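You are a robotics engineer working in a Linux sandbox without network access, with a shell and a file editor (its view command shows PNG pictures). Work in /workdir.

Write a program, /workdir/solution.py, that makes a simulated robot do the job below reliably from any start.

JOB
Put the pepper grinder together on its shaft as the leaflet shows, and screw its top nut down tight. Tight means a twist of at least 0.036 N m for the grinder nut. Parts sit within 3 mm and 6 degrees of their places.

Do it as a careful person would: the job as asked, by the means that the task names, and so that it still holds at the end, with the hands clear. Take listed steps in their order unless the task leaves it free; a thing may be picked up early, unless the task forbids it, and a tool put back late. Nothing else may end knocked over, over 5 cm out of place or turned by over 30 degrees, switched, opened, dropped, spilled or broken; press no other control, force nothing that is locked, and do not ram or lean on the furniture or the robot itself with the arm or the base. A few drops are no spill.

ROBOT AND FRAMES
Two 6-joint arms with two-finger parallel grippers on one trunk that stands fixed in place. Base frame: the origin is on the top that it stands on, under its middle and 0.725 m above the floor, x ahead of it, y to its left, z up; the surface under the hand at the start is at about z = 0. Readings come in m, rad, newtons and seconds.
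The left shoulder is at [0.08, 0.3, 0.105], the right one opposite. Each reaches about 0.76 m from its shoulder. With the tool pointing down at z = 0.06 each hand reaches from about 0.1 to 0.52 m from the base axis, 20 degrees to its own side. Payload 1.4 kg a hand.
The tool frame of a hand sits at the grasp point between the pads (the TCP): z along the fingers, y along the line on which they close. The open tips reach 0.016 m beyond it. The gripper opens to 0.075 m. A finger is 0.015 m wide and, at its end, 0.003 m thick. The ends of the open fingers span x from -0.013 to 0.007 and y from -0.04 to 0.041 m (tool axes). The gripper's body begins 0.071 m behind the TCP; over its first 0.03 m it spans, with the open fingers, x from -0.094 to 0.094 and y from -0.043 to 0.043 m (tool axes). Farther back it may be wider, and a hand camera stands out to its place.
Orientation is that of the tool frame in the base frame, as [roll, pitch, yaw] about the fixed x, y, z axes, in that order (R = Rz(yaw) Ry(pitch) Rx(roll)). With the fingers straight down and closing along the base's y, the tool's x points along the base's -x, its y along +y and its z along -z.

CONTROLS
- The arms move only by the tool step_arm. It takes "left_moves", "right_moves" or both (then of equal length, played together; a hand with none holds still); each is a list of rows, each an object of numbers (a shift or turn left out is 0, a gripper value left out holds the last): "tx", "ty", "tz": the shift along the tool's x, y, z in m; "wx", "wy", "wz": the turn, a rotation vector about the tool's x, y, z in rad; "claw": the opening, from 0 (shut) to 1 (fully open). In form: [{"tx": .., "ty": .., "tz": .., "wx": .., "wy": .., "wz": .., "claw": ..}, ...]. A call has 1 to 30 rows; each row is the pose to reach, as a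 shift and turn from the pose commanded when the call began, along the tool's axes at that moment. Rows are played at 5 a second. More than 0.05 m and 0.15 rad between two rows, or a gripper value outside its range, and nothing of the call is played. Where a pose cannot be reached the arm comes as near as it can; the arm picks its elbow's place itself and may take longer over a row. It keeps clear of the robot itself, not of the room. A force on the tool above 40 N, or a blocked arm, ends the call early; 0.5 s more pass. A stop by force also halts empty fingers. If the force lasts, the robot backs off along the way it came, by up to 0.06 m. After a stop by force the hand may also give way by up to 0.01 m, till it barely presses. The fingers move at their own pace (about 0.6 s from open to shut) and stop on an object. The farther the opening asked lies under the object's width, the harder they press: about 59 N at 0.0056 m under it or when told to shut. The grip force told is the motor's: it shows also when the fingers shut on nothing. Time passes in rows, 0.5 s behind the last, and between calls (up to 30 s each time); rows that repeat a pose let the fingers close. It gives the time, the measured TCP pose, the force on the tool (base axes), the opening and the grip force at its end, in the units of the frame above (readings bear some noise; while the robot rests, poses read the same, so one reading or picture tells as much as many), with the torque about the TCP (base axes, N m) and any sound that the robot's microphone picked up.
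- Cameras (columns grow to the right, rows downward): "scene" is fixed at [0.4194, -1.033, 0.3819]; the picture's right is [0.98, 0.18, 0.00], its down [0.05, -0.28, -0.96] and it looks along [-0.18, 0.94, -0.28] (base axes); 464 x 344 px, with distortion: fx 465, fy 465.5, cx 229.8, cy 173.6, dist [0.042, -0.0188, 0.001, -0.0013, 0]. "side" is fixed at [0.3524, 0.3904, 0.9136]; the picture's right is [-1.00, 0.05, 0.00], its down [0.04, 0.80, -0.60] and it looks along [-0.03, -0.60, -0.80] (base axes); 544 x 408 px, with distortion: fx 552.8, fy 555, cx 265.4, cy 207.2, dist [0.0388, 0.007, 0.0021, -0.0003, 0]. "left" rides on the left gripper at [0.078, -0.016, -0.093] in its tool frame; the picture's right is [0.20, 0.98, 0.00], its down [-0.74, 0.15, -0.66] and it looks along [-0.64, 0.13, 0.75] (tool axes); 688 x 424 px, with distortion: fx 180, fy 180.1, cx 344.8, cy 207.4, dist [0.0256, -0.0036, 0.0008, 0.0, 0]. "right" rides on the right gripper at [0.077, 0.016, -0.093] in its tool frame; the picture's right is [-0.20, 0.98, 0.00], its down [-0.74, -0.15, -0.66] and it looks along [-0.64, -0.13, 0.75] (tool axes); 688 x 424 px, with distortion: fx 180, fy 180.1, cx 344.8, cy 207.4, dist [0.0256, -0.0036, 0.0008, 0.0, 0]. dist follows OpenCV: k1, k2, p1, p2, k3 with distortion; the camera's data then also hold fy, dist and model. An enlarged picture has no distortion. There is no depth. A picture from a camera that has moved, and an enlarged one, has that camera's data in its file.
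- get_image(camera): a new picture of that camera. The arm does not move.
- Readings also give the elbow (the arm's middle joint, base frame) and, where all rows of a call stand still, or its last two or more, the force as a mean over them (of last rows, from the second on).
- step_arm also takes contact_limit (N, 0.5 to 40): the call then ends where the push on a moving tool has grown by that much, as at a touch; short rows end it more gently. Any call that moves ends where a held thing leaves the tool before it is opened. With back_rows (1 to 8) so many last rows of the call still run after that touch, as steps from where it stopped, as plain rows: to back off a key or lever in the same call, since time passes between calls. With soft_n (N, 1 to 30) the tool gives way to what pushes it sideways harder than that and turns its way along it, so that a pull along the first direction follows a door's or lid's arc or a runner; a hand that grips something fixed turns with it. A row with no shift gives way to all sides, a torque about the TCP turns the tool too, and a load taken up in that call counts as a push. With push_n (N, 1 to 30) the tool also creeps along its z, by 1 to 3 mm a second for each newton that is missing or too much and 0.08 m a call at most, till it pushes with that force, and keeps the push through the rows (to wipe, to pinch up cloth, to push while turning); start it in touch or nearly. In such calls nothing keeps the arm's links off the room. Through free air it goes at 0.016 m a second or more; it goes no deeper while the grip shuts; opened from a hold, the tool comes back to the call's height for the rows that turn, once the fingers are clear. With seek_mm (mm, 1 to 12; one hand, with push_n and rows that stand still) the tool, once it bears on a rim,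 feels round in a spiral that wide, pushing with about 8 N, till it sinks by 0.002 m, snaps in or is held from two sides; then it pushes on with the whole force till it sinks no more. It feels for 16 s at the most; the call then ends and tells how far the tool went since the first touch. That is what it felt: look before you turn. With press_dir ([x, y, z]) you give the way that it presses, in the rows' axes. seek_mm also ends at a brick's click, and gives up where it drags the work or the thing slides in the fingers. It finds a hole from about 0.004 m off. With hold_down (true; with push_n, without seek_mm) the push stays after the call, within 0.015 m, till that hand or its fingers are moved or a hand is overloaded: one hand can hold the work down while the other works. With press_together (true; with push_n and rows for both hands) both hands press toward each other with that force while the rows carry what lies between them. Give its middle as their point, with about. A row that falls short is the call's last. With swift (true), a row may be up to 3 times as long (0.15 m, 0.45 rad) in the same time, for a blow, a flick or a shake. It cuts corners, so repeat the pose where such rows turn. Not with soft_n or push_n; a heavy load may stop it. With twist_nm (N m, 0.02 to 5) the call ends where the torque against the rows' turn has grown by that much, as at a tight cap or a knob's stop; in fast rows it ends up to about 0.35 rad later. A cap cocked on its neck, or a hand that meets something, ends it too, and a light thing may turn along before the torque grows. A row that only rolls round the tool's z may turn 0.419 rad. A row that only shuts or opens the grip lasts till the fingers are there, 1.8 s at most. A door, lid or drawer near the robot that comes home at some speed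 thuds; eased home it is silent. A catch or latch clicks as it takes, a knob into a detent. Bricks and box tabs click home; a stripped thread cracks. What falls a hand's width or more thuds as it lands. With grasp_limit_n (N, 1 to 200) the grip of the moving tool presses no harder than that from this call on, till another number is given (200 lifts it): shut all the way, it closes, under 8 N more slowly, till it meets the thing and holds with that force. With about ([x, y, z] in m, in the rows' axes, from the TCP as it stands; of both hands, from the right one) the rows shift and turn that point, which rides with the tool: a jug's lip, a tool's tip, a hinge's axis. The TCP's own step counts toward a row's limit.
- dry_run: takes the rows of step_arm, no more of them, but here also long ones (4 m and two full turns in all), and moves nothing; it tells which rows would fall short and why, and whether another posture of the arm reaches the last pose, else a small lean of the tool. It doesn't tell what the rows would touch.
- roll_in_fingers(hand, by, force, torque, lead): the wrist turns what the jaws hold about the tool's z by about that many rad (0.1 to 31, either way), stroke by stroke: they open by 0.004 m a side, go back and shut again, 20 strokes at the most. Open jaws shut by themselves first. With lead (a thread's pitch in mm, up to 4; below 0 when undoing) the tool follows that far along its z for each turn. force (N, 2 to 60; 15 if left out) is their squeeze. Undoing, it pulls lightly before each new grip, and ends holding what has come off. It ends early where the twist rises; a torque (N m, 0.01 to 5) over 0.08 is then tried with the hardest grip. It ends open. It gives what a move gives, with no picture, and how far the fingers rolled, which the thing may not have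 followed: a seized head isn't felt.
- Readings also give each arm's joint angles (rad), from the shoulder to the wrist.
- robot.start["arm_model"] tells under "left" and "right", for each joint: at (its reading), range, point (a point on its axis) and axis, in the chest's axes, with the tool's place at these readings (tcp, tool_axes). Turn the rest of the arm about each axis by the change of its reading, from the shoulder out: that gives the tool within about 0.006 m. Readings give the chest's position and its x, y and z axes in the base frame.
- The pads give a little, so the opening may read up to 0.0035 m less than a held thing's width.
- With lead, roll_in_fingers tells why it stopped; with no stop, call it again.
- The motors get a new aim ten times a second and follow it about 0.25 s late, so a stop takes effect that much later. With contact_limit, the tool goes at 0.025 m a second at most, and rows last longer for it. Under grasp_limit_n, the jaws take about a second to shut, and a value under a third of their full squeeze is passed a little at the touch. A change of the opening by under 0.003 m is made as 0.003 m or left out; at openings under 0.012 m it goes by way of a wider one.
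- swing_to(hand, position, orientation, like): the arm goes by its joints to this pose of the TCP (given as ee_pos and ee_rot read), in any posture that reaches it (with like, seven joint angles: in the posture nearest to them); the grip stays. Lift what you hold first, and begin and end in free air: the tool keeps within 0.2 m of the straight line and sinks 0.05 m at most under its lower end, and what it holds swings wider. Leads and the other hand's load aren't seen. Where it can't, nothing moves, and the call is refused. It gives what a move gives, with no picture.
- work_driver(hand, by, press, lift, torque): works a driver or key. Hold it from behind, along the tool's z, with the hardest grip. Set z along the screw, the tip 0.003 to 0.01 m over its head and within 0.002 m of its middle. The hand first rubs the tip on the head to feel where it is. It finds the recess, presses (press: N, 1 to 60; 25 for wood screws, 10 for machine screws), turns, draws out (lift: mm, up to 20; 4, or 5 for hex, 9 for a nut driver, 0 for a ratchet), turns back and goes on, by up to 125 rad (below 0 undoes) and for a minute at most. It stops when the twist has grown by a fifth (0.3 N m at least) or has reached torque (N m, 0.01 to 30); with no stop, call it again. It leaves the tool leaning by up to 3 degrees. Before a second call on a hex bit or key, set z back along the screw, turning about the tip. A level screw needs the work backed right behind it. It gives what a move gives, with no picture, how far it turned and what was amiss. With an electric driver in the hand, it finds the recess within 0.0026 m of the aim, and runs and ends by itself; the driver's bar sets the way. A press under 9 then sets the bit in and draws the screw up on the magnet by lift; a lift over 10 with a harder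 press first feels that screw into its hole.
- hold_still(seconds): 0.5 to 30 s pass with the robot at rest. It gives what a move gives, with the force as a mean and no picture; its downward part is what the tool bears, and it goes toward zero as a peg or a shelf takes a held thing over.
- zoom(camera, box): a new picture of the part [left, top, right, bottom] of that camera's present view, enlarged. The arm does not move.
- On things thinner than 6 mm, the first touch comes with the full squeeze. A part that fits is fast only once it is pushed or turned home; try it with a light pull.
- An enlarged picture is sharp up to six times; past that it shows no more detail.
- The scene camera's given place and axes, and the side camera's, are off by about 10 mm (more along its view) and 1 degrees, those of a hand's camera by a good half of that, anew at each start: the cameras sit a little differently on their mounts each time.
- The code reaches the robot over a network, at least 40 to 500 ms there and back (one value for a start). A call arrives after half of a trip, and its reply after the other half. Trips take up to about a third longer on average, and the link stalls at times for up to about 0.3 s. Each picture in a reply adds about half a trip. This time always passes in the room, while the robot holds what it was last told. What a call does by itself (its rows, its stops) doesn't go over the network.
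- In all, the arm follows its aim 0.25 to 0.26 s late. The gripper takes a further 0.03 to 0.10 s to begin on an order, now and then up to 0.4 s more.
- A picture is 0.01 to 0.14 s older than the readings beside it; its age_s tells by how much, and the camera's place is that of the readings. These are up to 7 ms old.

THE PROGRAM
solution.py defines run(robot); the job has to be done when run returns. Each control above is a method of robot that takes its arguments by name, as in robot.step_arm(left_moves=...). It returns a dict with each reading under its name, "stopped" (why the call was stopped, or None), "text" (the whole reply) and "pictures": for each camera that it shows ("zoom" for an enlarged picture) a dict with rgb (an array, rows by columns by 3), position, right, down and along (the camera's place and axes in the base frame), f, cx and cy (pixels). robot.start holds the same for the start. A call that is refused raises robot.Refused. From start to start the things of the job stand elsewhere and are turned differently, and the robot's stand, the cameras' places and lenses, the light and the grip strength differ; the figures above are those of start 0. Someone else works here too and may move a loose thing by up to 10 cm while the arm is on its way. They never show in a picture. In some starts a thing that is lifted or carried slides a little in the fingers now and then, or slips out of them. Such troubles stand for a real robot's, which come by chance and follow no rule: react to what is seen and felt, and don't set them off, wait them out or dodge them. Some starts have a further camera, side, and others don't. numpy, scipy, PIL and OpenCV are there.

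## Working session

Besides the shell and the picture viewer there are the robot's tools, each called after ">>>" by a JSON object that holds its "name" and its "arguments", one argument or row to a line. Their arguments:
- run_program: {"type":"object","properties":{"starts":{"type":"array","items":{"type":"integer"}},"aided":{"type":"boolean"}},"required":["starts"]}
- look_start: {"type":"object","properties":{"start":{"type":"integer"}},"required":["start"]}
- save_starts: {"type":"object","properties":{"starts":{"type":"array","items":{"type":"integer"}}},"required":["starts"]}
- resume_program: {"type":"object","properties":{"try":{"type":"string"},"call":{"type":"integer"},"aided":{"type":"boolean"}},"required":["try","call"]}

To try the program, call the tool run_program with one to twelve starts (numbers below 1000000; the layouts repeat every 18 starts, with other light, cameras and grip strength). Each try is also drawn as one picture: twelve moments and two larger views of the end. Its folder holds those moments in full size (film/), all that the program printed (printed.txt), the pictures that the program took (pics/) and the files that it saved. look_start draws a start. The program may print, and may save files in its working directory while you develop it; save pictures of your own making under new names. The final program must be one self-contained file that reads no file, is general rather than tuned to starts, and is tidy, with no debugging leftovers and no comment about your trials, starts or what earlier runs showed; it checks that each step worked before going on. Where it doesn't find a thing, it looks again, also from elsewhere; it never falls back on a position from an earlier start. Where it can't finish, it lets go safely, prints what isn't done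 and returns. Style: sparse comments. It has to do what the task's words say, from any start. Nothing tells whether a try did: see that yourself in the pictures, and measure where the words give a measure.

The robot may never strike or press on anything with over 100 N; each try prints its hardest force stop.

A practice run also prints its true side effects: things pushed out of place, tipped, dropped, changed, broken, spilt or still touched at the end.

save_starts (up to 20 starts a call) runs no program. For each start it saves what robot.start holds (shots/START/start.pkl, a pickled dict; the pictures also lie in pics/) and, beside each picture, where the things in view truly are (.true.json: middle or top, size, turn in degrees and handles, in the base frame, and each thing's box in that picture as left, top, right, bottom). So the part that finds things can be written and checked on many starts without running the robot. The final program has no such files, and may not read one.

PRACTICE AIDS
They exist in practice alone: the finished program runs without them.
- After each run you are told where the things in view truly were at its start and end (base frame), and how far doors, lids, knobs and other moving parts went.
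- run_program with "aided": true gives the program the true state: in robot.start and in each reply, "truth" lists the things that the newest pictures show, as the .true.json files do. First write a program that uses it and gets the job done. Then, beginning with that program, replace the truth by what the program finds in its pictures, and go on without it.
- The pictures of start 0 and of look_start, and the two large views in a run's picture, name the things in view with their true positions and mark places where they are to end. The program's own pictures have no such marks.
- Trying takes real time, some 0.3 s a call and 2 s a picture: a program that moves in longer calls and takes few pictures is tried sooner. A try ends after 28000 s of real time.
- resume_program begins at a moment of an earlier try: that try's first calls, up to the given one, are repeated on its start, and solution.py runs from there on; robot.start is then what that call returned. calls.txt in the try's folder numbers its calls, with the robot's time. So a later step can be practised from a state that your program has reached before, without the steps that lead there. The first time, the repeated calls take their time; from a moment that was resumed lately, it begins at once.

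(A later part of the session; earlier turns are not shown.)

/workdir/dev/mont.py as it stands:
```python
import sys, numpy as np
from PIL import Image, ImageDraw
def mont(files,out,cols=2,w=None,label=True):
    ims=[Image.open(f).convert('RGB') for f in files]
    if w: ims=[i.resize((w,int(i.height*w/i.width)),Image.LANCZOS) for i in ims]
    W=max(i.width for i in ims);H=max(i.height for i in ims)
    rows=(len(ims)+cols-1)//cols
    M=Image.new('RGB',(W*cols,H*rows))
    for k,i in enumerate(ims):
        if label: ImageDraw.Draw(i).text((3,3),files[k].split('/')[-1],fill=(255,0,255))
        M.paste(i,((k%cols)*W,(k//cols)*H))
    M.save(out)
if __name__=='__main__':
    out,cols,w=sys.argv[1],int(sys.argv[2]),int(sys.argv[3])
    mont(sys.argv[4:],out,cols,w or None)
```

```bash
cd /workdir && cat dev/exp4.py dev/exp5.py dev/prof.py dev/dbg.py dev/t1.py dev/build.sh
```

```text
def run(robot):
    robot=Spy(robot)
    try: go(robot)
    finally: robot.save()
def go(robot):
    sc=true_scene(robot); w=Work(sc); arm=sc.arms[0]; t0=time.time()
    def ov(view,bodies,others=()): overlay(view,bodies,f'o_{robot.n:03d}_{robot.tag}',others)
    sc.align(arm,sc.view(arm,arm.camera(),arm.lens))
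    been=[arm.q]
    for k in range(5):
        robot.tag=f'cal{k}'
        q=sc.viewpoints(arm,sc.board.at,(.22,.33),.05); q=q[np.argmax(np.min([np.linalg.norm(q-b,axis=1) for b in been],0)*(np.abs(q[:,5])<1.3))]; been.append(q)
        sc.travel(arm,q,.04); T0=arm.camera_at(arm.q); v=sc.look(arm); print('cal',offset(v.camera.T,T0)*[1e3,1e3,1e3,57,57,57],support(v,sc.board,sc.standing()),'dq',(arm.q-q)*1e3)
        if k==0:
            r=robot.zoom(camera=arm.side,box=[230,90,460,232]); e=arm.errors[MOUNT].copy(); arm.find_fingers(r['pictures']['zoom']); print('mount',e*1e3,arm.errors[MOUNT]*1e3)
        cam=arm.camera(); z=sc.picture(arm,cam,around(sc.foot,.005)); fit([z],[sc.foot],(8,5,3,2,2),sc.standing()); print('  foot',sc.foot.at*1e3,support(z,sc.foot,sc.standing())); ov(z,[sc.foot],sc.standing())
    for name in ORDER:
        part=sc.loose[name]; t=time.time()
        g=w.rate_grasps(arm,name,part); m,slide=w.rate_mounts(arm,name,holds(name))
        both=np.minimum(g,m.max(0))*(1-.3*np.abs(LEANS-35*DEG))*(LEANS<46*DEG); i,j=np.unravel_index(both.argmax(),both.shape)
        print('==',name,'turn',TURNS[i]/DEG,'lean',LEANS[j]/DEG,'score',g[i,j],m[:,j].max(),'slide',slide[m[:,j].argmax(),j],'plan s',time.time()-t,'call',robot.n)
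        grip=holds(name)[i,j]; back=part.shape.bound+.025
        arm.set_claw(w.opening(name))
        sc.travel(arm,arm.joints_for(backed(part.T@grip,back)))
        for stage,dist in (('hover',.0),('at',0.)):
            robot.tag=name+'_'+stage
            if stage=='hover': sc.look(arm)
            cam=arm.camera(); z=sc.picture(arm,cam,around(part,.006)); cov=cam.cov; cam.cov=None; T0=part.T
            part.cov=spread([.003,.003,.0008],[.5*DEG]*3); search(z,part,sc.standing()); fit([z],[part],(5,3,2,2),sc.standing()); ov(z,[part],sc.standing())
            print('  ',stage,part.at*1e3,'moved',(part.at-T0[:3,3])*1e3,support(z,part,sc.standing()),'truth',robot.truth[NAMES[name]]['centre'])
            part.T=pose(p=part.at)
            arm.move(part.T@grip,speed=.012,rest=1); print('     off',offset(arm.tool,part.T@grip)*1e3); arm.settle(part.T@grip); print('     off',offset(arm.tool,part.T@grip)*1e3)
        arm.set_claw(0,grasp_limit_n=20); print('   width',arm.width,arm.squeeze)
        arm.load=Estimate(inv(arm.tool)@part.T,None,part.shape); del sc.loose[name]
        def in_hand(z,sig=.001):
            h=sc.held(arm,z.camera); h.cov=spread([sig]*3,[2*DEG]*3); cov=z.camera.cov; z.camera.cov=None
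            search(z,h); fit([z],[h],(5,3,2,2,2)); z.camera.cov=cov; L=arm.eye()@inv(z.camera.T)@h.T
            print('   in hand',robot.tag,'d',(L[:3,3]-arm.load.at)*1e3,'axis',(L[:3,2]-arm.load.axis)*57,support(z,h),'sd',np.sqrt(np.diag(h.cov))*[1e3,1e3,1e3,57,57,57]); arm.load.T=L; return h
        arm.move(shifted(arm.tool,.04*UP),rest=1); robot.tag=name+'_lift'
        cam=arm.camera(); z=sc.picture(arm,cam,around(sc.held(arm,cam),.004)); h=in_hand(z); ov(z,[h])
        grips=pose(about(2,TURNS))@inv(arm.load.T); m,slide=w.rate_mounts(arm,name,grips); i=m.argmax(); top=SHAFT.height-SEAT[name]
        print('   mount',i,m[i],slide[i])
        def aim(lift):
            T=w.seat(name,lift)@grips[i]; h=T@arm.load.T; goal=w.seat(name,lift)
            return pose(turn_between(h[:3,2],goal[:3,2])@h[:3,:3],goal[:3,3])@inv(arm.load.T)
        sc.travel(arm,arm.joints_for(aim(top+.03)))
        for k,gap in enumerate((.012,.003,.003)):
            robot.tag=f'{name}_tip{k}'
            arm.move(aim(top+gap),speed=.008,rest=1); arm.settle(aim(top+gap))
            if k==0: sc.look(arm)
            cam=arm.camera(); T0=cam.T; tip=apply(sc.foot.T,SHAFT.height/2*UP); h=sc.held(arm,cam)
            z1=sc.picture(arm,cam,np.r_[around(h,.003),[tip-.02*UP]]); z2=sc.picture(arm,cam,around(Estimate(pose(p=sc.foot.at*[1,1,0]+[0,0,.018]),None,DISC),.004))
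            h=in_hand(z1); F0=sc.foot.T; FC=sc.foot.cov=sc.foot.cov+spread([5e-4,5e-4,1e-5],[1e-4]*3)
            cam.cov=cam.cov*4; search(z2,sc.foot,sc.standing()+[h]); fit([z2],[sc.foot],(4,3),sc.standing()+[h]); sc.foot.cov=FC; cam.cov=arm.camera().cov; search(z1,sc.foot,sc.standing()+[sc.held(arm,cam)]); fit([z1,z2],[sc.foot],(8,6,4,3,2,2),sc.standing()+[sc.held(arm,cam)]); arm.learn(cam); h=sc.held(arm,cam)
            print('   cam',offset(cam.T,T0)*[1e3,1e3,1e3,57,57,57],'foot',sc.foot.at*1e3,sc.foot.axis*57,support(z1,sc.foot,sc.standing()+[h]),support(z2,sc.foot,sc.standing()+[h]))
            print('   part bottom rel tip',(apply(h.T,-h.shape.height/2*UP)-apply(sc.foot.T,SHAFT.height/2*UP))*1e3,'axis',h.axis*57)
            ov(z1,[sc.foot,h],sc.standing())
            if k==0: overlay(z2,[sc.foot],f'o_{robot.n:03d}_{name}_disc',sc.standing())
            if k==2: fixed_zoom(robot,'scene',tip); fixed_zoom(robot,'side',tip)
        low=max(top-.005,slide[i]); st=arm.move(aim(low),speed=.002,rest=1); d=offset(arm.tool,aim(low)); print('   probe',d*1e3,robot.last['right_force'])
        if d[2]>.0035: break
        low=max(top-.012,slide[i]); st=arm.move(aim(low),speed=.003,rest=2,contact_limit=12); print('   entered',st,offset(arm.tool,aim(low))*1e3,robot.last['right_force'],'call',robot.n)
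        if name=='nut':
            robot.tag='nut_on'; fixed_zoom(robot,'scene',tip); sc.picture(arm,arm.camera(),around(sc.held(arm,arm.camera()),.01)); break
        if st: break
        st=arm.move(aim(slide[i]),speed=.01,rest=2,contact_limit=12); print('   down',st,offset(arm.tool,aim(slide[i]))*1e3,robot.last['right_force'])
        arm.set_claw(w.opening(name)); arm.load=None
        arm.move(backed(arm.tool,part.shape.radius+.03),rest=1); robot.tag=name+'_seated'
        sc.look(arm); cam=arm.camera(); cam.cov=None; z=sc.picture(arm,cam,around(sc.foot,.005)); sc.foot.cov=spread([.003,.003,5e-4],[1e-3]*3); tmp=sc.standing()+[Estimate(w.seat(name),None,part.shape)]; search(z,sc.foot,tmp); fit([z],[sc.foot],(5,3,2,2),tmp); ov(z,[sc.foot],tmp); print('   foot',sc.foot.at*1e3,support(z,sc.foot,tmp)); sc.foot.T=pose(p=np.r_[sc.foot.at[:2],.08]); part=sc.stack[name]=Estimate(w.seat(name),spread([.001,.001,.004],[2*DEG]*3),part.shape)
        cam=arm.camera(); cam.cov=None; z=sc.picture(arm,cam,around(part,.012)); search(z,part,sc.standing()); fit([z],[part],(5,3,2,2),sc.standing()); ov(z,[part],sc.standing())
        print('   seated',(part.at-w.seat(name)[:3,3])*1e3,part.axis*57,support(z,part,sc.standing()),robot.truth[NAMES[name]],robot.truth['grinder foot']['centre'],'real',time.time()-t0)
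def run(robot):
    robot=Spy(robot)
    try: go(robot)
    finally: robot.save()
def go(robot):
    sc,D=rebuild(robot,'/workdir/runs/011_start0/data.pkl',343); w=Work(sc); arm=sc.arms[0]
    sc.foot.T=pose(p=[.334,-.1615,.08])
    for n in ORDER[:-1]: sc.stack[n]=Estimate(w.seat(n),None,SHAPES[n])
    def ov(view,bodies,others=()): overlay(view,bodies,f'o_{robot.n:03d}_{robot.tag}',others)
    nut=Estimate(w.seat('nut',.007),None,SHAPES['nut'])
    def see(tag):
        robot.tag=tag; cam=arm.camera(); cam.cov=None; z=sc.picture(arm,cam,around(nut,.012)); nut.cov=spread([.002]*3,[1*DEG]*3); search(z,nut,sc.standing()); fit([z],[nut],(5,3,2,2),sc.standing()); ov(z,[nut],sc.standing())
        t=robot.truth['grinder nut']; f=robot.truth['grinder foot']
        print(tag,'nut',nut.at*1e3,nut.axis*57,'%.2f'%support(z,nut,sc.standing())[0],'| truth',t['centre'],t['yaw'],t['tilt'],'foot',f['centre'],f['yaw'],f['tilt'],'head',robot.truth['grinder head']['yaw'],'call',robot.n)
    see('on')
    lean=30*DEG; R=hand_poses(np.arange(-180,181,5)*DEG,lean); grips=pose(R,.001*UP-R@PINCH)
    sco=w.rate(sc.space(arm,.028),np.array([pose(p=nut.at)@grips]*2)); ok=np.flatnonzero(sco>.6); print('range',(ok*5-180))
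    T=arm.tool; c=nut.at.copy(); h0=np.arctan2(-T[0,1],T[1,1]); print('heading',h0/DEG)
    lo,hi=(ok[0]*5-180)*DEG,(ok[-1]*5-180)*DEG
    def orbit(T,c,a,dz0,dz1,step=.1):
        n=int(abs(a)/step)+1
        return arm.joints_for(np.array([pose(p=c+(dz0+(dz1-dz0)*(k+1)/n)*UP)@pose(about(2,a*(k+1)/n))@pose(p=-c)@T for k in range(n)]))
    st=arm.play(orbit(T,c,lo-h0,0,0),rest=1); print('first',st,robot.last['right_force']); see('first')
    for k in range(26):
        arm.set_claw(.028)
        G=lambda h:pose(p=nut.at)@pose(hand_poses(h,lean),.001*UP-hand_poses(h,lean)@PINCH)
        if k<2: see(f'open{k}')
        arm.play(orbit(G(lo),nut.at,hi-lo,0,0,.13),rest=1); see(f'back{k}')
        arm.settle(G(hi),within=.0007,tries=2); arm.set_claw(0,grasp_limit_n=10); T=arm.tool
        st=arm.play(orbit(T,nut.at,lo-hi,-.0015,-.002),rest=1); print('   stroke',st,robot.last['right_force'],robot.last['right_wrist_torque'],arm.width,arm.squeeze,offset(arm.tool,G(lo))*1e3)
    arm.set_claw(.035); see('end'); arm.move(backed(arm.tool,.05)); see('clear')
from t1 import *
def head_prof(p):
    zs=[0,.06,.16,.3,.45,.6,.73,.84,.92,.97]
    return [(p['rh'],0)]+[(p['r%d'%k],z*p['H']) for k,z in enumerate(zs)]+[(p['rh'],p['H'])]
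PAR={
'cone':(dict(R=12,H=19,z1=8,rt=9,rh=3.5,rm=10.6),lambda p:[(p['rh'],0),(p['R'],0),(p['R'],p['z1']),(p['rt'],p['H']),(p['rh'],p['H'])],(),'R'),
'ring':(dict(R=19,H=17,c=1.2,ri=12.8,ci=1.2,cb=1.),lambda p:[(p['ri']+p['ci'],0),(p['R']-p['cb'],0),(p['R'],p['cb']),(p['R'],p['H']-p['c']),(p['R']-p['c'],p['H']),(p['ri']+p['ci'],p['H']),(p['ri'],p['H']-p['ci']),(p['ri'],p['ci'])],(),'R'),
'barrel':(dict(R=26,Rb=26,H=75,b0=3,b1=10,r1=25,r2=24,r3=24.5,r4=25.5,c=1.2,ri=20,r0=25.8),lambda p:[(p['ri'],0),(p['Rb']-1,0),(p['Rb'],p['b0']),(p['r0'],p['b1']),(p['r1'],22),(p['r2'],38),(p['r3'],52),(p['r4'],64),(p['R'],p['H']-p['c']),(p['R']-p['c'],p['H']),(p['ri'],p['H'])],(2,3),'R'),
'guide':(dict(R=24,H=16,rb=18,zf=9,c=.7,rh=3.5,ci=.7),lambda p:[(p['rh'],0),(p['rb'],0),(p['rb'],p['zf']),(p['R'],p['zf']),(p['R'],p['H']-p['c']),(p['R']-p['c'],p['H']),(p['rh']+p['ci'],p['H']),(p['rh'],p['H']-p['ci'])],(),'R'),
'collar':(dict(R=8,H=16,c=.7,rh=3.5,ci=.7,cb=.7),lambda p:[(p['rh']+p['ci'],0),(p['R']-p['cb'],0),(p['R'],p['cb']),(p['R'],p['H']-p['c']),(p['R']-p['c'],p['H']),(p['rh']+p['ci'],p['H']),(p['rh'],p['H']-p['ci']),(p['rh'],p['ci'])],(),'R'),
'head':(dict(H=31,rh=3.5,**{'r%d'%k:r for k,r in enumerate([21,23,25,26,26,24.6,22,18.5,14,9.5])}),head_prof,(),'H'),
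'nut':(dict(R=8.85,H=17,g=10,z1=13.8,rt=5.2),lambda p:[(3.5,0),(p['R'],0),(p['R'],p['g']),(p['R'],p['z1']),(p['rt'],p['H']),(0,p['H']),(0,12),(3.5,12)],(2,),'R'),
'foot':(dict(R=29,h=12,c=1,rs=3,H=136,rt=1.6,ct=1.5,cb=1),lambda p:[(0,0),(p['R']-p['cb'],0),(p['R'],p['cb']),(p['R'],p['h']-p['c']),(p['R']-p['c'],p['h']),(p['rs'],p['h']),(p['rs'],p['H']-p['ct']),(p['rt'],p['H']),(0,p['H'])],(),'R'),
}
def fitprof(n,items,sig=.7,reaches=(8,6,4,3,2,2,2),par=None,fixed=None,sig_of={}):
    """items: (view, Estimate with prior cov (origin = base), others)"""
    p,fn,bands,fx=par or PAR[n]; p=dict(p); fx=fixed or [fx]; keys=[k for k in p if k not in fx]; p0=dict(p); K=len(keys)
    org=[b.T.copy() for v,b,o in items]
    for reach in reaches:
        S=Lathe(fn(p),bands); base=np.array(fn(p),float)
        dP=np.array([(np.array(fn({**p,k:p[k]+1e-3}),float)-base)/1e-3*MM for k in keys])
        N=K+6*len(items); A=np.zeros((N,N)); g=np.zeros(N); Js=[];rs=[];ws=[]
        sg=np.array([sig_of.get(k,sig) for k in keys])
        A[:K,:K]=np.diag(1/sg**2); g[:K]=np.array([p0[k]-p[k] for k in keys])/sg**2
        for m,(v,b,oth) in enumerate(items):
            sl=slice(K+6*m,K+6*m+6); Pi=np.linalg.inv(b.cov); A[sl,sl]=Pi; g[sl]=Pi@offset(org[m],b.T)
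            e=Estimate(b.T@pose(p=[0,0,S.height/2]),None,S); P,u,nn=v.outline(e,oth,gap=3); idx=S.debug[v.debug]
            if len(P)<5: continue
            s,c=v.find_edges(u,nn,reach); loc=apply(inv(v.camera.T),P); sl_=nn*v.f/loc[:,2:]; sl_=np.c_[sl_,-(sl_*loc[:,:2]).sum(1)/loc[:,2]]@v.camera.T[:3,:3].T
            J=np.zeros((len(P),N)); J[:,sl]=np.c_[sl_,np.cross(P-b.at,sl_)]
            l=apply(inv(b.T),P); rad=unit(l*[1,1,0])@b.T[:3,:3].T; i0=idx.astype(int); fr=(idx-i0)[None,:,None]
            d=dP[:,i0]*(1-fr)+dP[:,(i0+1)%len(base)]*fr
            J[:,:K]=(d[...,0]*(sl_*rad).sum(1)+d[...,1]*(sl_@b.axis)).T
            Js.append(J);rs.append(s);ws.append(c**2*min(1,100/len(P))/.4**2)
        J=np.vstack(Js);r=np.hstack(rs);w=np.hstack(ws);st=np.zeros(N)
        for wd in np.geomspace(reach,max(reach/4,.6),5):
            ww=w/(1+((r-J@st)/wd)**2)**2; I=A+(J.T*ww)@J; st=np.linalg.solve(I,g+J.T@(ww*r))
        for k,x in zip(keys,st): p[k]+=x
        for m,(v,b,o) in enumerate(items): b.T=nudged(b.T,st[K+6*m:K+6*m+6])
    sd=np.sqrt(np.diag(np.linalg.inv(I)))[:K]
    print(n,' '.join('%s=%.2f(%.2f)'%(k,p[k],s) for k,s in zip(keys,sd))); print('   ',[tuple(round(float(x),2) for x in v) for v in fn(p)])
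    return Lathe(fn(p),bands)
N={'cone':'grinding cone','ring':'grinding ring','barrel':'grinder barrel','guide':'shaft guide','collar':'drive collar','head':'grinder head','nut':'grinder nut','foot':'grinder foot'}
if __name__=='__main__':
    D=pickle.load(open('dev/sets.pkl','rb')); ims=[]
    for n,v in D['sets'].items():
        t=D['truth'][N[n]]; items=[]
        for p,T,cov,l in v:
            vw=View(p,Estimate(T)); S=SHAPES[n]
            b=Estimate(pose(p=t['centre'][:2]+[BOARD_TOP+S.height/2]),spread([.003,.003,1e-3],[3e-3]*3),S); fit([vw],[b],(20,12,8,5))
            oth=[Estimate(pose(p=[.3322,-.1632,.08]),None,SHAPES['foot'])] if n=='head' else []
            items.append((vw,Estimate(b.T@pose(p=[0,0,-S.height/2]),spread([.003,.003,5e-4],[4e-3]*3)),oth)); items[-1][1].T[2,3]=.012
        S=fitprof(n,items,fixed=['R'] if n in('foot','cone','nut','guide') else ['none'],reaches=(12,10,8,6,4,3,2,2,2))
        for vw,b,o in items:
            e=Estimate(b.T@pose(p=[0,0,S.height/2]),None,S); print('     ',b.at*1e3,support(vw,e))
            ims.append(dbg.draw(vw,[e],k=1.5,crop=(e.at if n!='foot' else e.at+[0,0,-.05 if len(ims)%2==0 else .06],240),gap=8))
    dbg.grid(ims[:8],4,'dev/m.png'); dbg.grid(ims[8:],4,'dev/m2.png')
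import cv2, numpy as np
from PIL import Image
def draw(view,bodies,k=1,crop=None,flip=True,text=None,gap=5):
    im=cv2.resize(view.rgb,None,fx=k,fy=k,interpolation=cv2.INTER_CUBIC); allp=[]
    for b in bodies:
        P,u,n=view.outline(b,bodies,gap=gap)
        if not len(P): continue
        s,c=view.find_edges(u,n,2,getattr(b.shape,'corners',np.zeros(1)).shape[0]==16 and abs(b.shape.corners[0,0])==.22); allp.append(u)
        for p,ss,cc in zip(u,s,c):
            cv2.circle(im,tuple(np.round(((p+.5)*k-.5)*8).astype(int)),int(8*max(1,k*.5)),(0,0,255) if cc>.3 and abs(ss)<1.2 else (255,0,0),-1,cv2.LINE_AA,3)
    if crop is not None:
        c=(view.project(np.array(crop[0],float))*k).astype(int); h=crop[1]; im=cv2.copyMakeBorder(im,h,h,h,h,cv2.BORDER_CONSTANT); c=np.clip(c,0,np.array(im.shape[1::-1])-2*h); im=im[c[1]:c[1]+2*h,c[0]:c[0]+2*h]
    if flip: im=im[::-1,::-1].copy()
    if text: cv2.putText(im,text,(4,14),0,.45,(255,0,255),1,cv2.LINE_AA)
    return im
def grid(ims,cols,out):
    H=max(i.shape[0] for i in ims);W=max(i.shape[1] for i in ims);R=(len(ims)+cols-1)//cols
    M=np.zeros((H*R,W*cols,3),np.uint8)
    for k,i in enumerate(ims): M[(k//cols)*H:(k//cols)*H+i.shape[0],(k%cols)*W:(k%cols)*W+i.shape[1]]=i
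    Image.fromarray(M).save(out)
import sys; sys.path.insert(0,'dev')
from sol import *
import pickle, dbg, glob, json, time
np.set_printoptions(precision=3,suppress=True,linewidth=200)
class R: pass
def truth(i):
    th={}
    for f in glob.glob(f'shots/{i}/pics/*.true.json'):
        for t in json.load(open(f))['things']: th[t['name']]=t
    return th
if __name__=='__main__':
  ims=[]
  for i,cam in [(0,'scene'),(9,'side'),(3,'side'),(4,'scene'),(16,'side'),(10,'scene')]:
    r=R(); r.start=pickle.load(open(f'shots/{i}/start.pkl','rb')); th=truth(i)
    p=r.start['pictures'][cam]; v=View(p,Estimate(camera_pose(p))); b=th['grinder board']; l=th['grinder leaflet']
    B=Estimate(pose(about(2,b['yaw']*DEG),b['centre'][:2]+[0]),None,BOARD); L=Estimate(pose(about(2,l['yaw']*DEG),l['centre'][:2]+[0])@pose(p=[0,-.0965,0]),None,SHEET)
    v.camera.cov=spread([.01]*3,[DEG]*3); fit([v],[B],(12,8,5,3,2))
    im=dbg.draw(v,[B,L],flip=False)
    for s in('left','right'):
        a=Arm(r,s); 
        if i==0: print(a.q,r.start[s+'_joint angles'],np.abs(a.links(a.q)[-1]-a.reading).max(),a.low,a.high)
        c,rr=a.balls(a.q,.075)
        for cc,x in zip(c,rr): cv2.circle(im,tuple(v.project(cc).astype(int)),int(x*v.scale(cc)),(0,255,255),1)
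    for cc,x in zip(POST.centres,POST.radii): cv2.circle(im,tuple(v.project(cc).astype(int)),int(x*v.scale(cc)),(255,255,0),1)
    ims.append(im)
  print(len(rr)); dbg.grid(ims,3,'dev/m.png')
#!/bin/bash
# usage: build.sh [extra files appended]
cd /workdir; cat dev/src/*.py > dev/sol.py; cat dev/sol.py "$@" > solution.py
```

View /workdir/start0/pics/000_side.png

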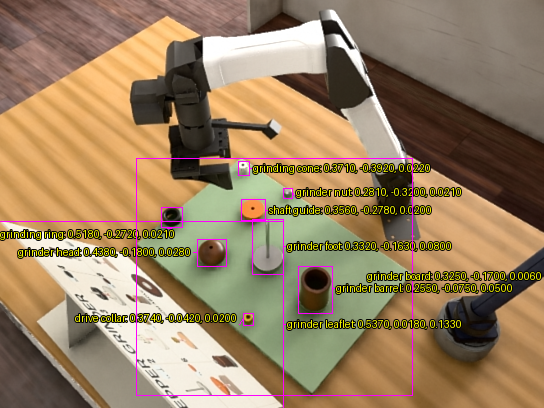

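```bash
cd /workdir && ls runs/011_start0 | head -100 && cat runs/011_start0/printed.txt | head -150
```

```text
calls.txt
data.pkl
f_055_cone_tip2_scene.png
f_056_cone_tip2_side.png
f_095_ring_tip2_scene.png
f_096_ring_tip2_side.png
f_140_barrel_tip2_scene.png
f_141_barrel_tip2_side.png
f_192_guide_tip2_scene.png
f_193_guide_tip2_side.png
f_241_collar_tip2_scene.png
f_242_collar_tip2_side.png
f_289_head_tip2_scene.png
f_290_head_tip2_side.png
f_340_nut_tip2_scene.png
f_341_nut_tip2_side.png
f_344_nut_on_scene.png
film
film.png
o_005_cal0.png
o_009_cal1.png
o_013_cal2.png
o_017_cal3.png
o_020_cal4.png
o_025_cone_hover.png
o_028_cone_at.png
o_036_cone_lift.png
o_043_cone_disc.png
o_043_cone_tip0.png
o_047_cone_tip1.png
o_054_cone_tip2.png
o_063_cone_seated.png
o_064_cone_seated.png
o_069_ring_hover.png
o_072_ring_at.png
o_077_ring_lift.png
o_087_ring_disc.png
o_087_ring_tip0.png
o_090_ring_tip1.png
o_094_ring_tip2.png
o_103_ring_seated.png
o_104_ring_seated.png
o_110_barrel_hover.png
o_114_barrel_at.png
o_118_barrel_lift.png
o_128_barrel_disc.png
o_128_barrel_tip0.png
o_135_barrel_tip1.png
o_139_barrel_tip2.png
o_148_barrel_seated.png
o_149_barrel_seated.png
o_154_guide_hover.png
o_160_guide_at.png
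o_168_guide_lift.png
o_177_guide_disc.png
o_177_guide_tip0.png
o_184_guide_tip1.png
o_191_guide_tip2.png
o_200_guide_seated.png
o_201_guide_seated.png
o_206_collar_hover.png
o_212_collar_at.png
o_220_collar_lift.png
o_229_collar_disc.png
o_229_collar_tip0.png
o_234_collar_tip1.png
o_240_collar_tip2.png
o_249_collar_seated.png
o_250_collar_seated.png
o_255_head_hover.png
o_259_head_at.png
o_267_head_lift.png
o_275_head_disc.png
o_275_head_tip0.png
o_282_head_tip1.png
o_288_head_tip2.png
o_297_head_seated.png
o_298_head_seated.png
o_303_nut_hover.png
o_309_nut_at.png
o_315_nut_lift.png
o_325_nut_disc.png
o_325_nut_tip0.png
o_332_nut_tip1.png
o_339_nut_tip2.png
pics
printed.txt
solution.py
cal [ 1.16 -1.59 -5.99 -1.35 -0.78  0.11] (0.8480386237636566, 136) dq [  1.96   7.46 -12.41  17.63   4.23   5.79]
mount [ 1.91 -0.14  3.39 -2.75 -0.28 -1.81] [ 2.   -0.17  2.44 -3.07 -1.05 -1.89]
  foot [ 332.39 -162.66   79.94] (0.7245797079090627, 420)
cal [-1.19  1.27  1.45 -0.97 -0.42 -0.13] (0.7925917354460679, 137) dq [-1.89 -8.43 -2.77  7.96 -0.16 -4.83]
  foot [ 332.55 -162.58   79.9 ] (0.717931504879543, 406)
cal [ 0.41 -0.78 -0.   -0.06 -0.33 -0.29] (0.8430930145107629, 170) dq [-4.    3.69  5.49 -6.98  1.9  -3.89]
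  foot [ 332.62 -162.97   79.89] (0.6393643501838921, 278)
cal [-1.03  0.04  0.89 -0.16 -0.   -0.03] (0.8562720203348735, 147) dq [-9.17 -1.17  0.12 -1.69 -4.91 -5.22]
  foot [ 332.49 -163.19   79.82] (0.7124891289526388, 442)
cal [-0.41 -0.22  0.25 -0.11  0.09  0.05] (0.8410810089187039, 142) dq [ 0.13 -4.75  4.82 -5.33  2.52  0.14]
  foot [ 332.36 -163.32   79.79] (0.6039244132503911, 438)
== cone turn 0.0 lean 45.0 score 1.0 0.8200000000000001 slide 0.012 plan s 0.29233622550964355 call 20
   hover [ 370.04 -393.02   21.86] moved [-0.96 -1.02 -0.14] (0.7109736995895284, 257) truth [0.371, -0.392, 0.022]
     off [-0.   -0.27  0.89 -6.26  0.12  9.96]
     off [-0.24 -0.18 -0.01 -0.82  2.49 -4.77]
   at [ 369.61 -393.09   21.76] moved [-0.44 -0.07 -0.1 ] (0.6962747794166834, 315) truth [0.371, -0.392, 0.022]
     off [-0.47  0.13 -0.75  0.59 -4.56 -5.49]
     off [-0.15 -0.31 -0.29  4.34  0.22 -1.77]
   width 0.0228 16.6
   in hand cone_lift d [-0.15  0.32  0.17] axis [ 0.24 -0.12 -0.24] (0.673802141052625, 280) sd [0.17 0.04 0.02 0.13 0.17 1.99]
   mount 0 0.8200000000000001 0.012
   in hand cone_tip0 d [-0.11 -0.    0.23] axis [-0.14 -0.17  0.14] (0.6168974327081407, 265) sd [0.17 0.04 0.03 0.14 0.17 1.99]
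   cam [-0.78  0.35  1.59  0.04  0.15  0.25] foot [ 332.49 -163.5    79.68] [-0.04 -0.04 57.  ] (0.5345377420984923, 107) (0.7265409734312244, 398)
   part bottom rel tip [-0.36  1.76 12.92] axis [ 0.44 -0.19 57.  ]
   in hand cone_tip1 d [ 0.05  0.02 -0.09] axis [-0.02 -0.1   0.02] (0.6269962429535165, 274) sd [0.18 0.05 0.02 0.15 0.16 1.99]
   cam [ 0.54 -0.58  0.29 -0.02 -0.04 -0.08] foot [ 332.61 -163.23   79.63] [-0.06 -0.03 57.  ] (0.6521837696287393, 124) (0.7341486918790874, 407)
   part bottom rel tip [ 0.28 -1.33  3.48] axis [-0.19 -0.36 57.  ]
   in hand cone_tip2 d [-0.09 -0.    0.16] axis [-0.01  0.02  0.01] (0.6057723316613476, 280) sd [0.18 0.04 0.02 0.15 0.16 1.99]
   cam [ 0.03  0.4  -0.03  0.04  0.01  0.02] foot [ 332.8  -163.34   79.6 ] [-0.07 -0.03 57.  ] (0.6279314542293575, 128) (0.731258334041631, 404)
   part bottom rel tip [0.49 0.16 3.37] axis [-0.26 -0.11 57.  ]
   probe [-0.39 -0.23 -0.36 -0.01  2.11  1.47] [0.1, 1.8, 1.9]
   entered None [-0.3  -0.23  0.03 -1.43  2.19  1.96] [0.1, 0.5, 1.5] call 58
   down None [-0.87 -0.35  0.36 -3.85  2.37  3.41] [-0.8, -0.1, 0.9]
   foot [ 334.02 -163.35   79.95] (0.633362721969941, 350)
   seated [-1.2   0.89  0.68] [-0.35  0.13 57.  ] (0.6816074273242613, 223) {'name': 'grinding cone', 'centre': [0.332, -0.162, 0.036], 'size': [0.024, 0.024, 0.019], 'yaw': 108.0, 'tilt': 0, 'foot_top_z': [0.026, 0.045]} [0.332, -0.163, 0.08] real 85.35713362693787
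== ring turn 29.999999999999996 lean 45.0 score 0.9220390541970972 0.895 slide 0.007 plan s 0.28104639053344727 call 64
   hover [ 517.85 -272.33   21.67] moved [-0.15 -0.33  0.67] (0.7445081803075215, 700) truth [0.518, -0.272, 0.021]
     off [ 2.23  1.28  1.31 -2.33 -2.69  5.61]
     off [ 0.2   0.01 -0.44 -1.89  2.1   2.53]
   at [ 517.23 -272.54   20.5 ] moved [-0.62 -0.21 -1.17] (0.7317437448481671, 868) truth [0.518, -0.272, 0.021]
     off [-0.5  -0.09  0.04 -1.87  4.51 -2.02]
     off [ 0.33  0.03  0.29  5.11 -0.76 -2.71]
   width 0.0366 16.2
   in hand ring_lift d [ 0.07  0.14 -0.04] axis [ 0.18 -0.4  -0.18] (0.7367607043798086, 827) sd [0.15 0.08 0.03 0.08 0.09 1.99]
   mount 1 0.895 0.007
   in hand ring_tip0 d [0.   0.02 0.13] axis [ 0.2   0.06 -0.2 ] (0.7405606257940051, 794) sd [0.13 0.11 0.03 0.08 0.09 1.99]
   cam [ 0.76  0.37  1.12 -0.07 -0.03 -0.02] foot [ 333.63 -163.23   79.96] [ 0.02 -0.01 57.  ] (0.6974073454240934, 107) (0.7356206180449446, 303)
   part bottom rel tip [ 0.84 -1.07 12.05] axis [-0.19 -0.15 57.  ]
   in hand ring_tip1 d [-0.02 -0.06  0.01] axis [-0.02 -0.09  0.02] (0.7124054025529674, 834) sd [0.13 0.11 0.03 0.08 0.09 1.99]
   cam [ 0.52 -0.88  0.08  0.05 -0.08 -0.07] foot [ 333.68 -162.7    79.93] [ 0.02 -0.   57.  ] (0.7279828395522185, 101) (0.7423571257370336, 334)
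   part bottom rel tip [ 0.36 -1.43  3.17] axis [ 0.07  0.03 57.  ]
   in hand ring_tip2 d [ 0.05  0.02 -0.04] axis [-0.   -0.05  0.01] (0.733711945351217, 825) sd [0.13 0.11 0.03 0.08 0.09 1.99]
   cam [-0.04  0.26 -0.1   0.05 -0.    0.03] foot [ 333.92 -162.72   79.89] [ 0.03  0.   57.  ] (0.764193416361859, 101) (0.7223227370539183, 332)
   part bottom rel tip [-0.08  0.04  3.15] axis [ 0.19  0.04 57.  ]
   probe [-1.31  0.15  0.6   6.24 -0.31  0.67] [1.6, -0.1, -0.1]
   entered None [ 0.03  0.17 -0.05 -4.23  2.29 -1.83] [-0.2, -0.3, 0.5] call 98
   STOP 99 stopped in row 12 (right hand): the force on the tool changed by as much as was asked; the commanded pose now lies on the row's line, as far along as the tool got
   down stopped in row 12 (right hand): the force on the tool changed by as much as was asked; the commanded pose now lies on the row's line, as far along as the tool got [  6.38   3.18  11.28  28.06 -31.33   8.82] [-0.5, -0.5, -2.0]
   foot [ 333.66 -162.69   79.65] (0.7398826158746367, 323)
   seated [ 0.52 -0.42  3.31] [ 0.94 -0.19 56.99] (0.10140089974306182, 544) {'name': 'grinding ring', 'centre': [0.336, -0.161, 0.046], 'size': [0.038, 0.038, 0.017], 'yaw': 90.0, 'tilt': 27, 'foot_top_z': [0.027, 0.065]} [0.332, -0.162, 0.08] real 136.8677339553833
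== barrel turn 0.0 lean 37.5 score 1.0 1.0 slide 0.0 plan s 0.3732337951660156 call 104
   hover [253.31 -75.05  49.08] moved [-1.69 -0.05 -0.92] (0.732112461403699, 631) truth [0.255, -0.075, 0.05]
     off [ 0.41  0.29  2.69 -2.43 -4.6  -0.15]
     off [-0.08  0.34  0.09  5.62 -3.01  1.79]
   at [254.19 -75.83  48.62] moved [ 0.88 -0.78 -0.47] (0.6711485790168008, 416) truth [0.255, -0.075, 0.05]
     off [-0.1   0.13 -0.42 -3.36  1.86  0.3 ]
     off [-0.1   0.13 -0.42 -3.36  1.86  0.3 ]
   width 0.0508 16.6
   in hand barrel_lift d [-0.2  -0.38  0.22] axis [-0.34 -0.15  0.26] (0.5453320711937046, 436) sd [0.14 0.08 0.09 0.19 0.32 1.99]
   mount 0 1.0 0.0
   in hand barrel_tip0 d [ 0.33 -0.28 -0.19] axis [ 0.42 -0.16 -0.33] (0.5432481618669136, 454) sd [0.15 0.08 0.09 0.19 0.31 1.99]
   cam [ 0.53  0.76  1.07 -0.05  0.05  0.07] foot [ 333.38 -162.94   79.97] [-0.01 -0.01 57.  ] (0.5155290140864173, 23) (0.5913092078094365, 324)
   part bottom rel tip [ 0.94  1.22 12.41] axis [-0.35 -0.15 57.  ]
   in hand barrel_tip1 d [ 0.01  0.17 -0.03] axis [-0.02  0.14  0.02] (0.547434174341287, 447) sd [0.14 0.09 0.08 0.19 0.29 1.99]
   cam [ 0.44 -0.4   0.4   0.02 -0.08 -0.06] foot [ 333.27 -162.8    79.96] [-0.01 -0.02 57.  ] (0.538894283335147, 25) (0.6125244466623544, 351)
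   part bottom rel tip [0.03 0.03 4.52] axis [-0.27 -0.09 57.  ]
   in hand barrel_tip2 d [-0.01 -0.    0.01] axis [-0.    0.01  0.  ] (0.5499602826371477, 447) sd [0.14 0.09 0.09 0.19 0.29 1.99]
   cam [-0.08 -0.3   0.04 -0.03  0.04 -0.01] foot [ 333.31 -162.68   79.95] [-0.02 -0.02 57.  ] (0.5378980358079133, 23) (0.6139242509127777, 354)
   part bottom rel tip [-0.16 -0.33  3.28] axis [ 0.06 -0.02 57.  ]
   probe [-0.53 -0.03 -0.24 -3.    5.19 -2.22] [2.1, 0.2, 0.3]
   entered None [-0.04  0.09 -0.43 -1.29 -4.01 -1.13] [1.1, 0.9, 0.6] call 143
   STOP 144 stopped in row 12 (right hand): the force on the tool changed by as much as was asked; the commanded pose now lies on the row's line, as far along as the tool got
   down stopped in row 12 (right hand): the force on the tool changed by as much as was asked; the commanded pose now lies on the row's line, as far along as the tool got [  8.34  -1.44  11.17 -10.85 -49.06 -11.77] [-1.1, -3.0, -2.0]
   foot [ 333.39 -164.13   79.64] (0.6494338826732531, 272)
   seated [-2.45  0.17 -0.12] [ 0.28  0.16 57.  ] (0.7277113474749783, 514) {'name': 'grinder barrel', 'centre': [0.33, -0.163, 0.064], 'size': [0.052, 0.052, 0.075], 'yaw': 106.0, 'tilt': 0, 'foot_top_z': [0.026, 0.101]} [0.332, -0.162, 0.08] real 195.35397577285767
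== guide turn 29.999999999999996 lean 37.5 score 1.0 1.0 slide 0.0 plan s 0.4847404956817627 call 149
   hover [ 356.4  -278.74   19.63] moved [ 0.4  -0.74 -0.37] (0.7100785475974926, 652) truth [0.356, -0.278, 0.02]
     off [ 0.25 -0.16  1.46 -4.6   2.53  8.09]
     off [ 0.73  0.08 -0.6   3.28 -0.83 -1.81]
   at [ 355.67 -278.88   19.5 ] moved [-0.73 -0.14 -0.13] (0.6735924753410019, 833) truth [0.356, -0.278, 0.02]
     off [-0.93  0.31  0.15  2.28  0.87 -1.75]
     off [-0.74  0.34 -0.4   3.02  3.34  4.54]
   width 0.0472 15.8
   in hand guide_lift d [ 0.02  0.46 -0.32] axis [-0.15 -0.04  0.11] (0.6804967536465205, 788) sd [0.17 0.07 0.05 0.06 0.07 1.99]
   mount 0 1.0 0.0
   in hand guide_tip0 d [-0.1  -0.01  0.14] axis [ 0.03  0.02 -0.02] (0.6777689161652769, 767) sd [0.17 0.08 0.05 0.07 0.07 1.99]
   cam [ 0.77 -0.03  0.62 -0.13  0.01 -0.01] foot [ 333.23 -163.94   79.74] [-0.01 -0.02 57.  ] (0.685743454309565, 101) (0.6497317584892663, 255)
   part bottom rel tip [ 0.05 -0.99 12.51] axis [ 0.1   0.14 57.  ]
   in hand guide_tip1 d [ 0.05 -0.02 -0.01] axis [-0.04 -0.06  0.03] (0.6687079580727868, 799) sd [0.18 0.08 0.05 0.06 0.06 1.99]
   cam [ 0.68 -0.53 -0.38 -0.06  0.06 -0.06] foot [ 333.   -163.71   79.78] [-0.02 -0.01 57.  ] (0.6978521254105056, 71) (0.6487760815678604, 275)
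   part bottom rel tip [1.71 0.01 3.79] axis [-0.02  0.06 57.  ]
   in hand guide_tip2 d [-0.01  0.01 -0.01] axis [ 0.02 -0.04 -0.01] (0.6885750398503554, 787) sd [0.17 0.08 0.05 0.06 0.06 1.99]
   cam [-0.18  0.38  0.31 -0.04  0.02  0.08] foot [ 333.28 -164.03   79.73] [-0.01 -0.03 57.  ] (0.7371172131929289, 67) (0.6689577040859366, 305)
   part bottom rel tip [-0.73  0.83  3.2 ] axis [-0.11 -0.02 57.  ]
   probe [ 0.27 -0.68  0.2  -0.31 -0.87  0.81] [0.3, 0.4, 1.2]
   entered None [ 0.34  0.15 -0.38 -1.28  0.74  1.82] [0.9, -0.2, 0.6] call 195
   down None [  7.09   3.59   8.73  15.64 -43.66  -3.38] [-2.0, -0.6, 10.0]
   foot [ 333.24 -162.76   79.71] (0.6703187180708733, 260)
   seated [-0.39  0.14  0.15] [ 0.26  0.27 57.  ] (0.7264652679889178, 459) {'name': 'shaft guide', 'centre': [0.332, -0.162, 0.1], 'size': [0.048, 0.048, 0.016], 'yaw': -130.0, 'tilt': 0, 'foot_top_z': [0.092, 0.108]} [0.333, -0.162, 0.08] real 259.98909616470337
== collar turn 0.0 lean 37.5 score 1.0 1.0 slide 0.0 plan s 0.48787903785705566 call 201
   hover [373.77 -42.57  19.97] moved [-0.23 -0.57 -0.03] (0.7775196211912633, 323) truth [0.374, -0.042, 0.02]
     off [-1.72  0.54  1.01 -0.29 -2.46 -7.59]
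     off [-1.16  0.15 -0.44 -7.41  3.64  1.16]
   at [374.4  -43.68  19.9 ] moved [ 0.64 -1.11 -0.07] (0.6934635381621184, 376) truth [0.374, -0.042, 0.02]
     off [ 0.7  -0.17  0.26  4.76 -3.77 -0.84]
     off [-0.98 -0.2  -1.16 -0.89  3.7   3.03]
   width 0.0152 17.0
   in hand collar_lift d [-0.31  0.31  0.34] axis [ 0.17 -0.57 -0.12] (0.7037048119182276, 299) sd [0.21 0.04 0.06 0.22 0.17 1.99]
   mount 0 1.0 0.0
   in hand collar_tip0 d [ 0.02 -0.    0.  ] axis [-0.08  0.01  0.06] (0.7304401187026033, 298) sd [0.19 0.04 0.05 0.2  0.16 1.99]
   cam [-0.18 -0.06  1.05  0.09  0.09  0.15] foot [ 333.43 -162.8    79.53] [-0.02 -0.   57.  ] (0.5385852007062847, 111) (0.7547237179887575, 241)
   part bottom rel tip [-0.91  1.36 12.26] axis [ 0.3  -0.35 57.  ]
   in hand collar_tip1 d [ 0.    0.01 -0.02] axis [ 0.02  0.03 -0.02] (0.7196085060131726, 300) sd [0.19 0.04 0.05 0.2  0.16 1.99]
   cam [ 0.45 -0.23 -0.05  0.04  0.03 -0.07] foot [ 333.42 -162.53   79.46] [-0.03  0.01 57.  ] (0.5563131367315303, 130) (0.7780653248134047, 258)
   part bottom rel tip [ 0.26 -0.24  3.06] axis [ 0.01  0.09 57.  ]
   in hand collar_tip2 d [ 0.01  0.01 -0.01] axis [ 0.01  0.02 -0.01] (0.7167529466856842, 303) sd [0.19 0.04 0.05 0.2  0.16 1.99]
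   cam [ 0.45 -0.05 -0.05 -0.    0.   -0.06] foot [ 333.35 -162.44   79.38] [-0.04  0.02 57.  ] (0.5387258378447283, 129) (0.7647619781150713, 259)
   part bottom rel tip [ 0.39 -0.34  3.31] axis [-0.01  0.11 57.  ]
   probe [ 0.36  0.53  0.84 -3.2   2.61 -2.7 ] [-0.7, -0.1, 0.5]
   entered None [ 0.7  -0.71 -0.06  0.29 -6.47 -0.43] [1.5, 1.3, 1.3] call 244
   down None [ 0.04  0.08  1.37  0.02 -4.93 -1.57] [-0.6, 0.6, 1.4]
   foot [ 334.09 -163.28   79.16] (0.6670027098094427, 239)
   seated [-0.84  0.53  0.11] [-0.08  0.28 57.  ] (0.6671047559685066, 257) {'name': 'drive collar', 'centre': [0.332, -0.162, 0.116], 'size': [0.016, 0.016, 0.016], 'yaw': -103.0, 'tilt': 0, 'foot_top_z': [0.108, 0.124]} [0.333, -0.162, 0.08] real 324.8176567554474
== head turn 45.0 lean 37.5 score 1.0 1.0 slide 0.0 plan s 0.42368650436401367 call 250
   hover [ 437.06 -181.81   27.83] moved [-0.94 -1.81 -0.17] (0.5995365644881047, 279) truth [0.438, -0.18, 0.028]
     off [-0.57  0.93 -1.54 -5.46 -0.58  5.05]
     off [ 0.13  0.08 -0.25 -0.59  1.22  1.61]
   at [ 436.06 -182.06   27.3 ] moved [-1.01 -0.24 -0.53] (0.5168186240620419, 351) truth [0.438, -0.18, 0.028]
     off [ 0.32 -0.17 -0.88 -1.41  4.54  1.  ]
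     off [ 0.13  1.03 -0.45 -4.25 -1.95  0.82]
   width 0.0495 16.0
   in hand head_lift d [-0.87  0.04  0.7 ] axis [ 1.87  1.15 -1.36] (0.5278010005072119, 335) sd [0.17 0.11 0.06 0.23 0.28 1.99]
   mount 0 1.0 0.0
   in hand head_tip0 d [-0.61  0.15  0.05] axis [ 1.76 -0.15 -1.19] (0.5960138182762503, 334) sd [0.13 0.1  0.05 0.22 0.24 1.99]
   cam [ 0.67  0.46  0.78 -0.12 -0.05 -0.02] foot [ 333.96 -163.21   79.67] [ 0.03 -0.04 57.  ] (0.7396533111429545, 79) (0.7051022744731028, 220)
   part bottom rel tip [ 0.39  0.53 12.26] axis [-1.35 -1.47 56.96]
   in hand head_tip1 d [-0.12  0.02 -0.01] axis [ 0.39 -0.19 -0.25] (0.6209071104025258, 336) sd [0.12 0.09 0.05 0.21 0.22 1.99]
   cam [ 0.84 -0.32 -0.15 -0.07  0.04 -0.05] foot [ 333.6  -163.03   79.71] [ 0.01 -0.03 57.  ] (0.7379219075408523, 51) (0.7183742752071584, 300)
   part bottom rel tip [ 0.23 -0.48  3.53] axis [-0.44 -0.47 57.  ]
   in hand head_tip2 d [-0.02 -0.04 -0.01] axis [-0.03 -0.03  0.02] (0.6146423489176603, 327) sd [0.12 0.09 0.05 0.21 0.22 1.99]
```

```bash
cd /workdir && R=runs/011_start0 && python dev/mont.py dev/m.png 3 520 $R/o_028_cone_at.png $R/o_094_ring_tip2.png $R/o_104_ring_seated.png $R/o_139_barrel_tip2.png $R/o_191_guide_tip2.png $R/o_259_head_at.png $R/o_288_head_tip2.png $R/o_298_head_seated.png $R/o_339_nut_tip2.png; ls $R/pics | head -20
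```

```text
000_left.json
000_left.png
000_right.json
000_right.png
000_scene.json
000_scene.png
000_side.json
000_side.png
003_right.json
003_right.png
004_zoom.json
004_zoom.png
005_zoom.json
005_zoom.png
009_right.json
009_right.png
010_zoom.json
010_zoom.png
014_right.json
014_right.png
```

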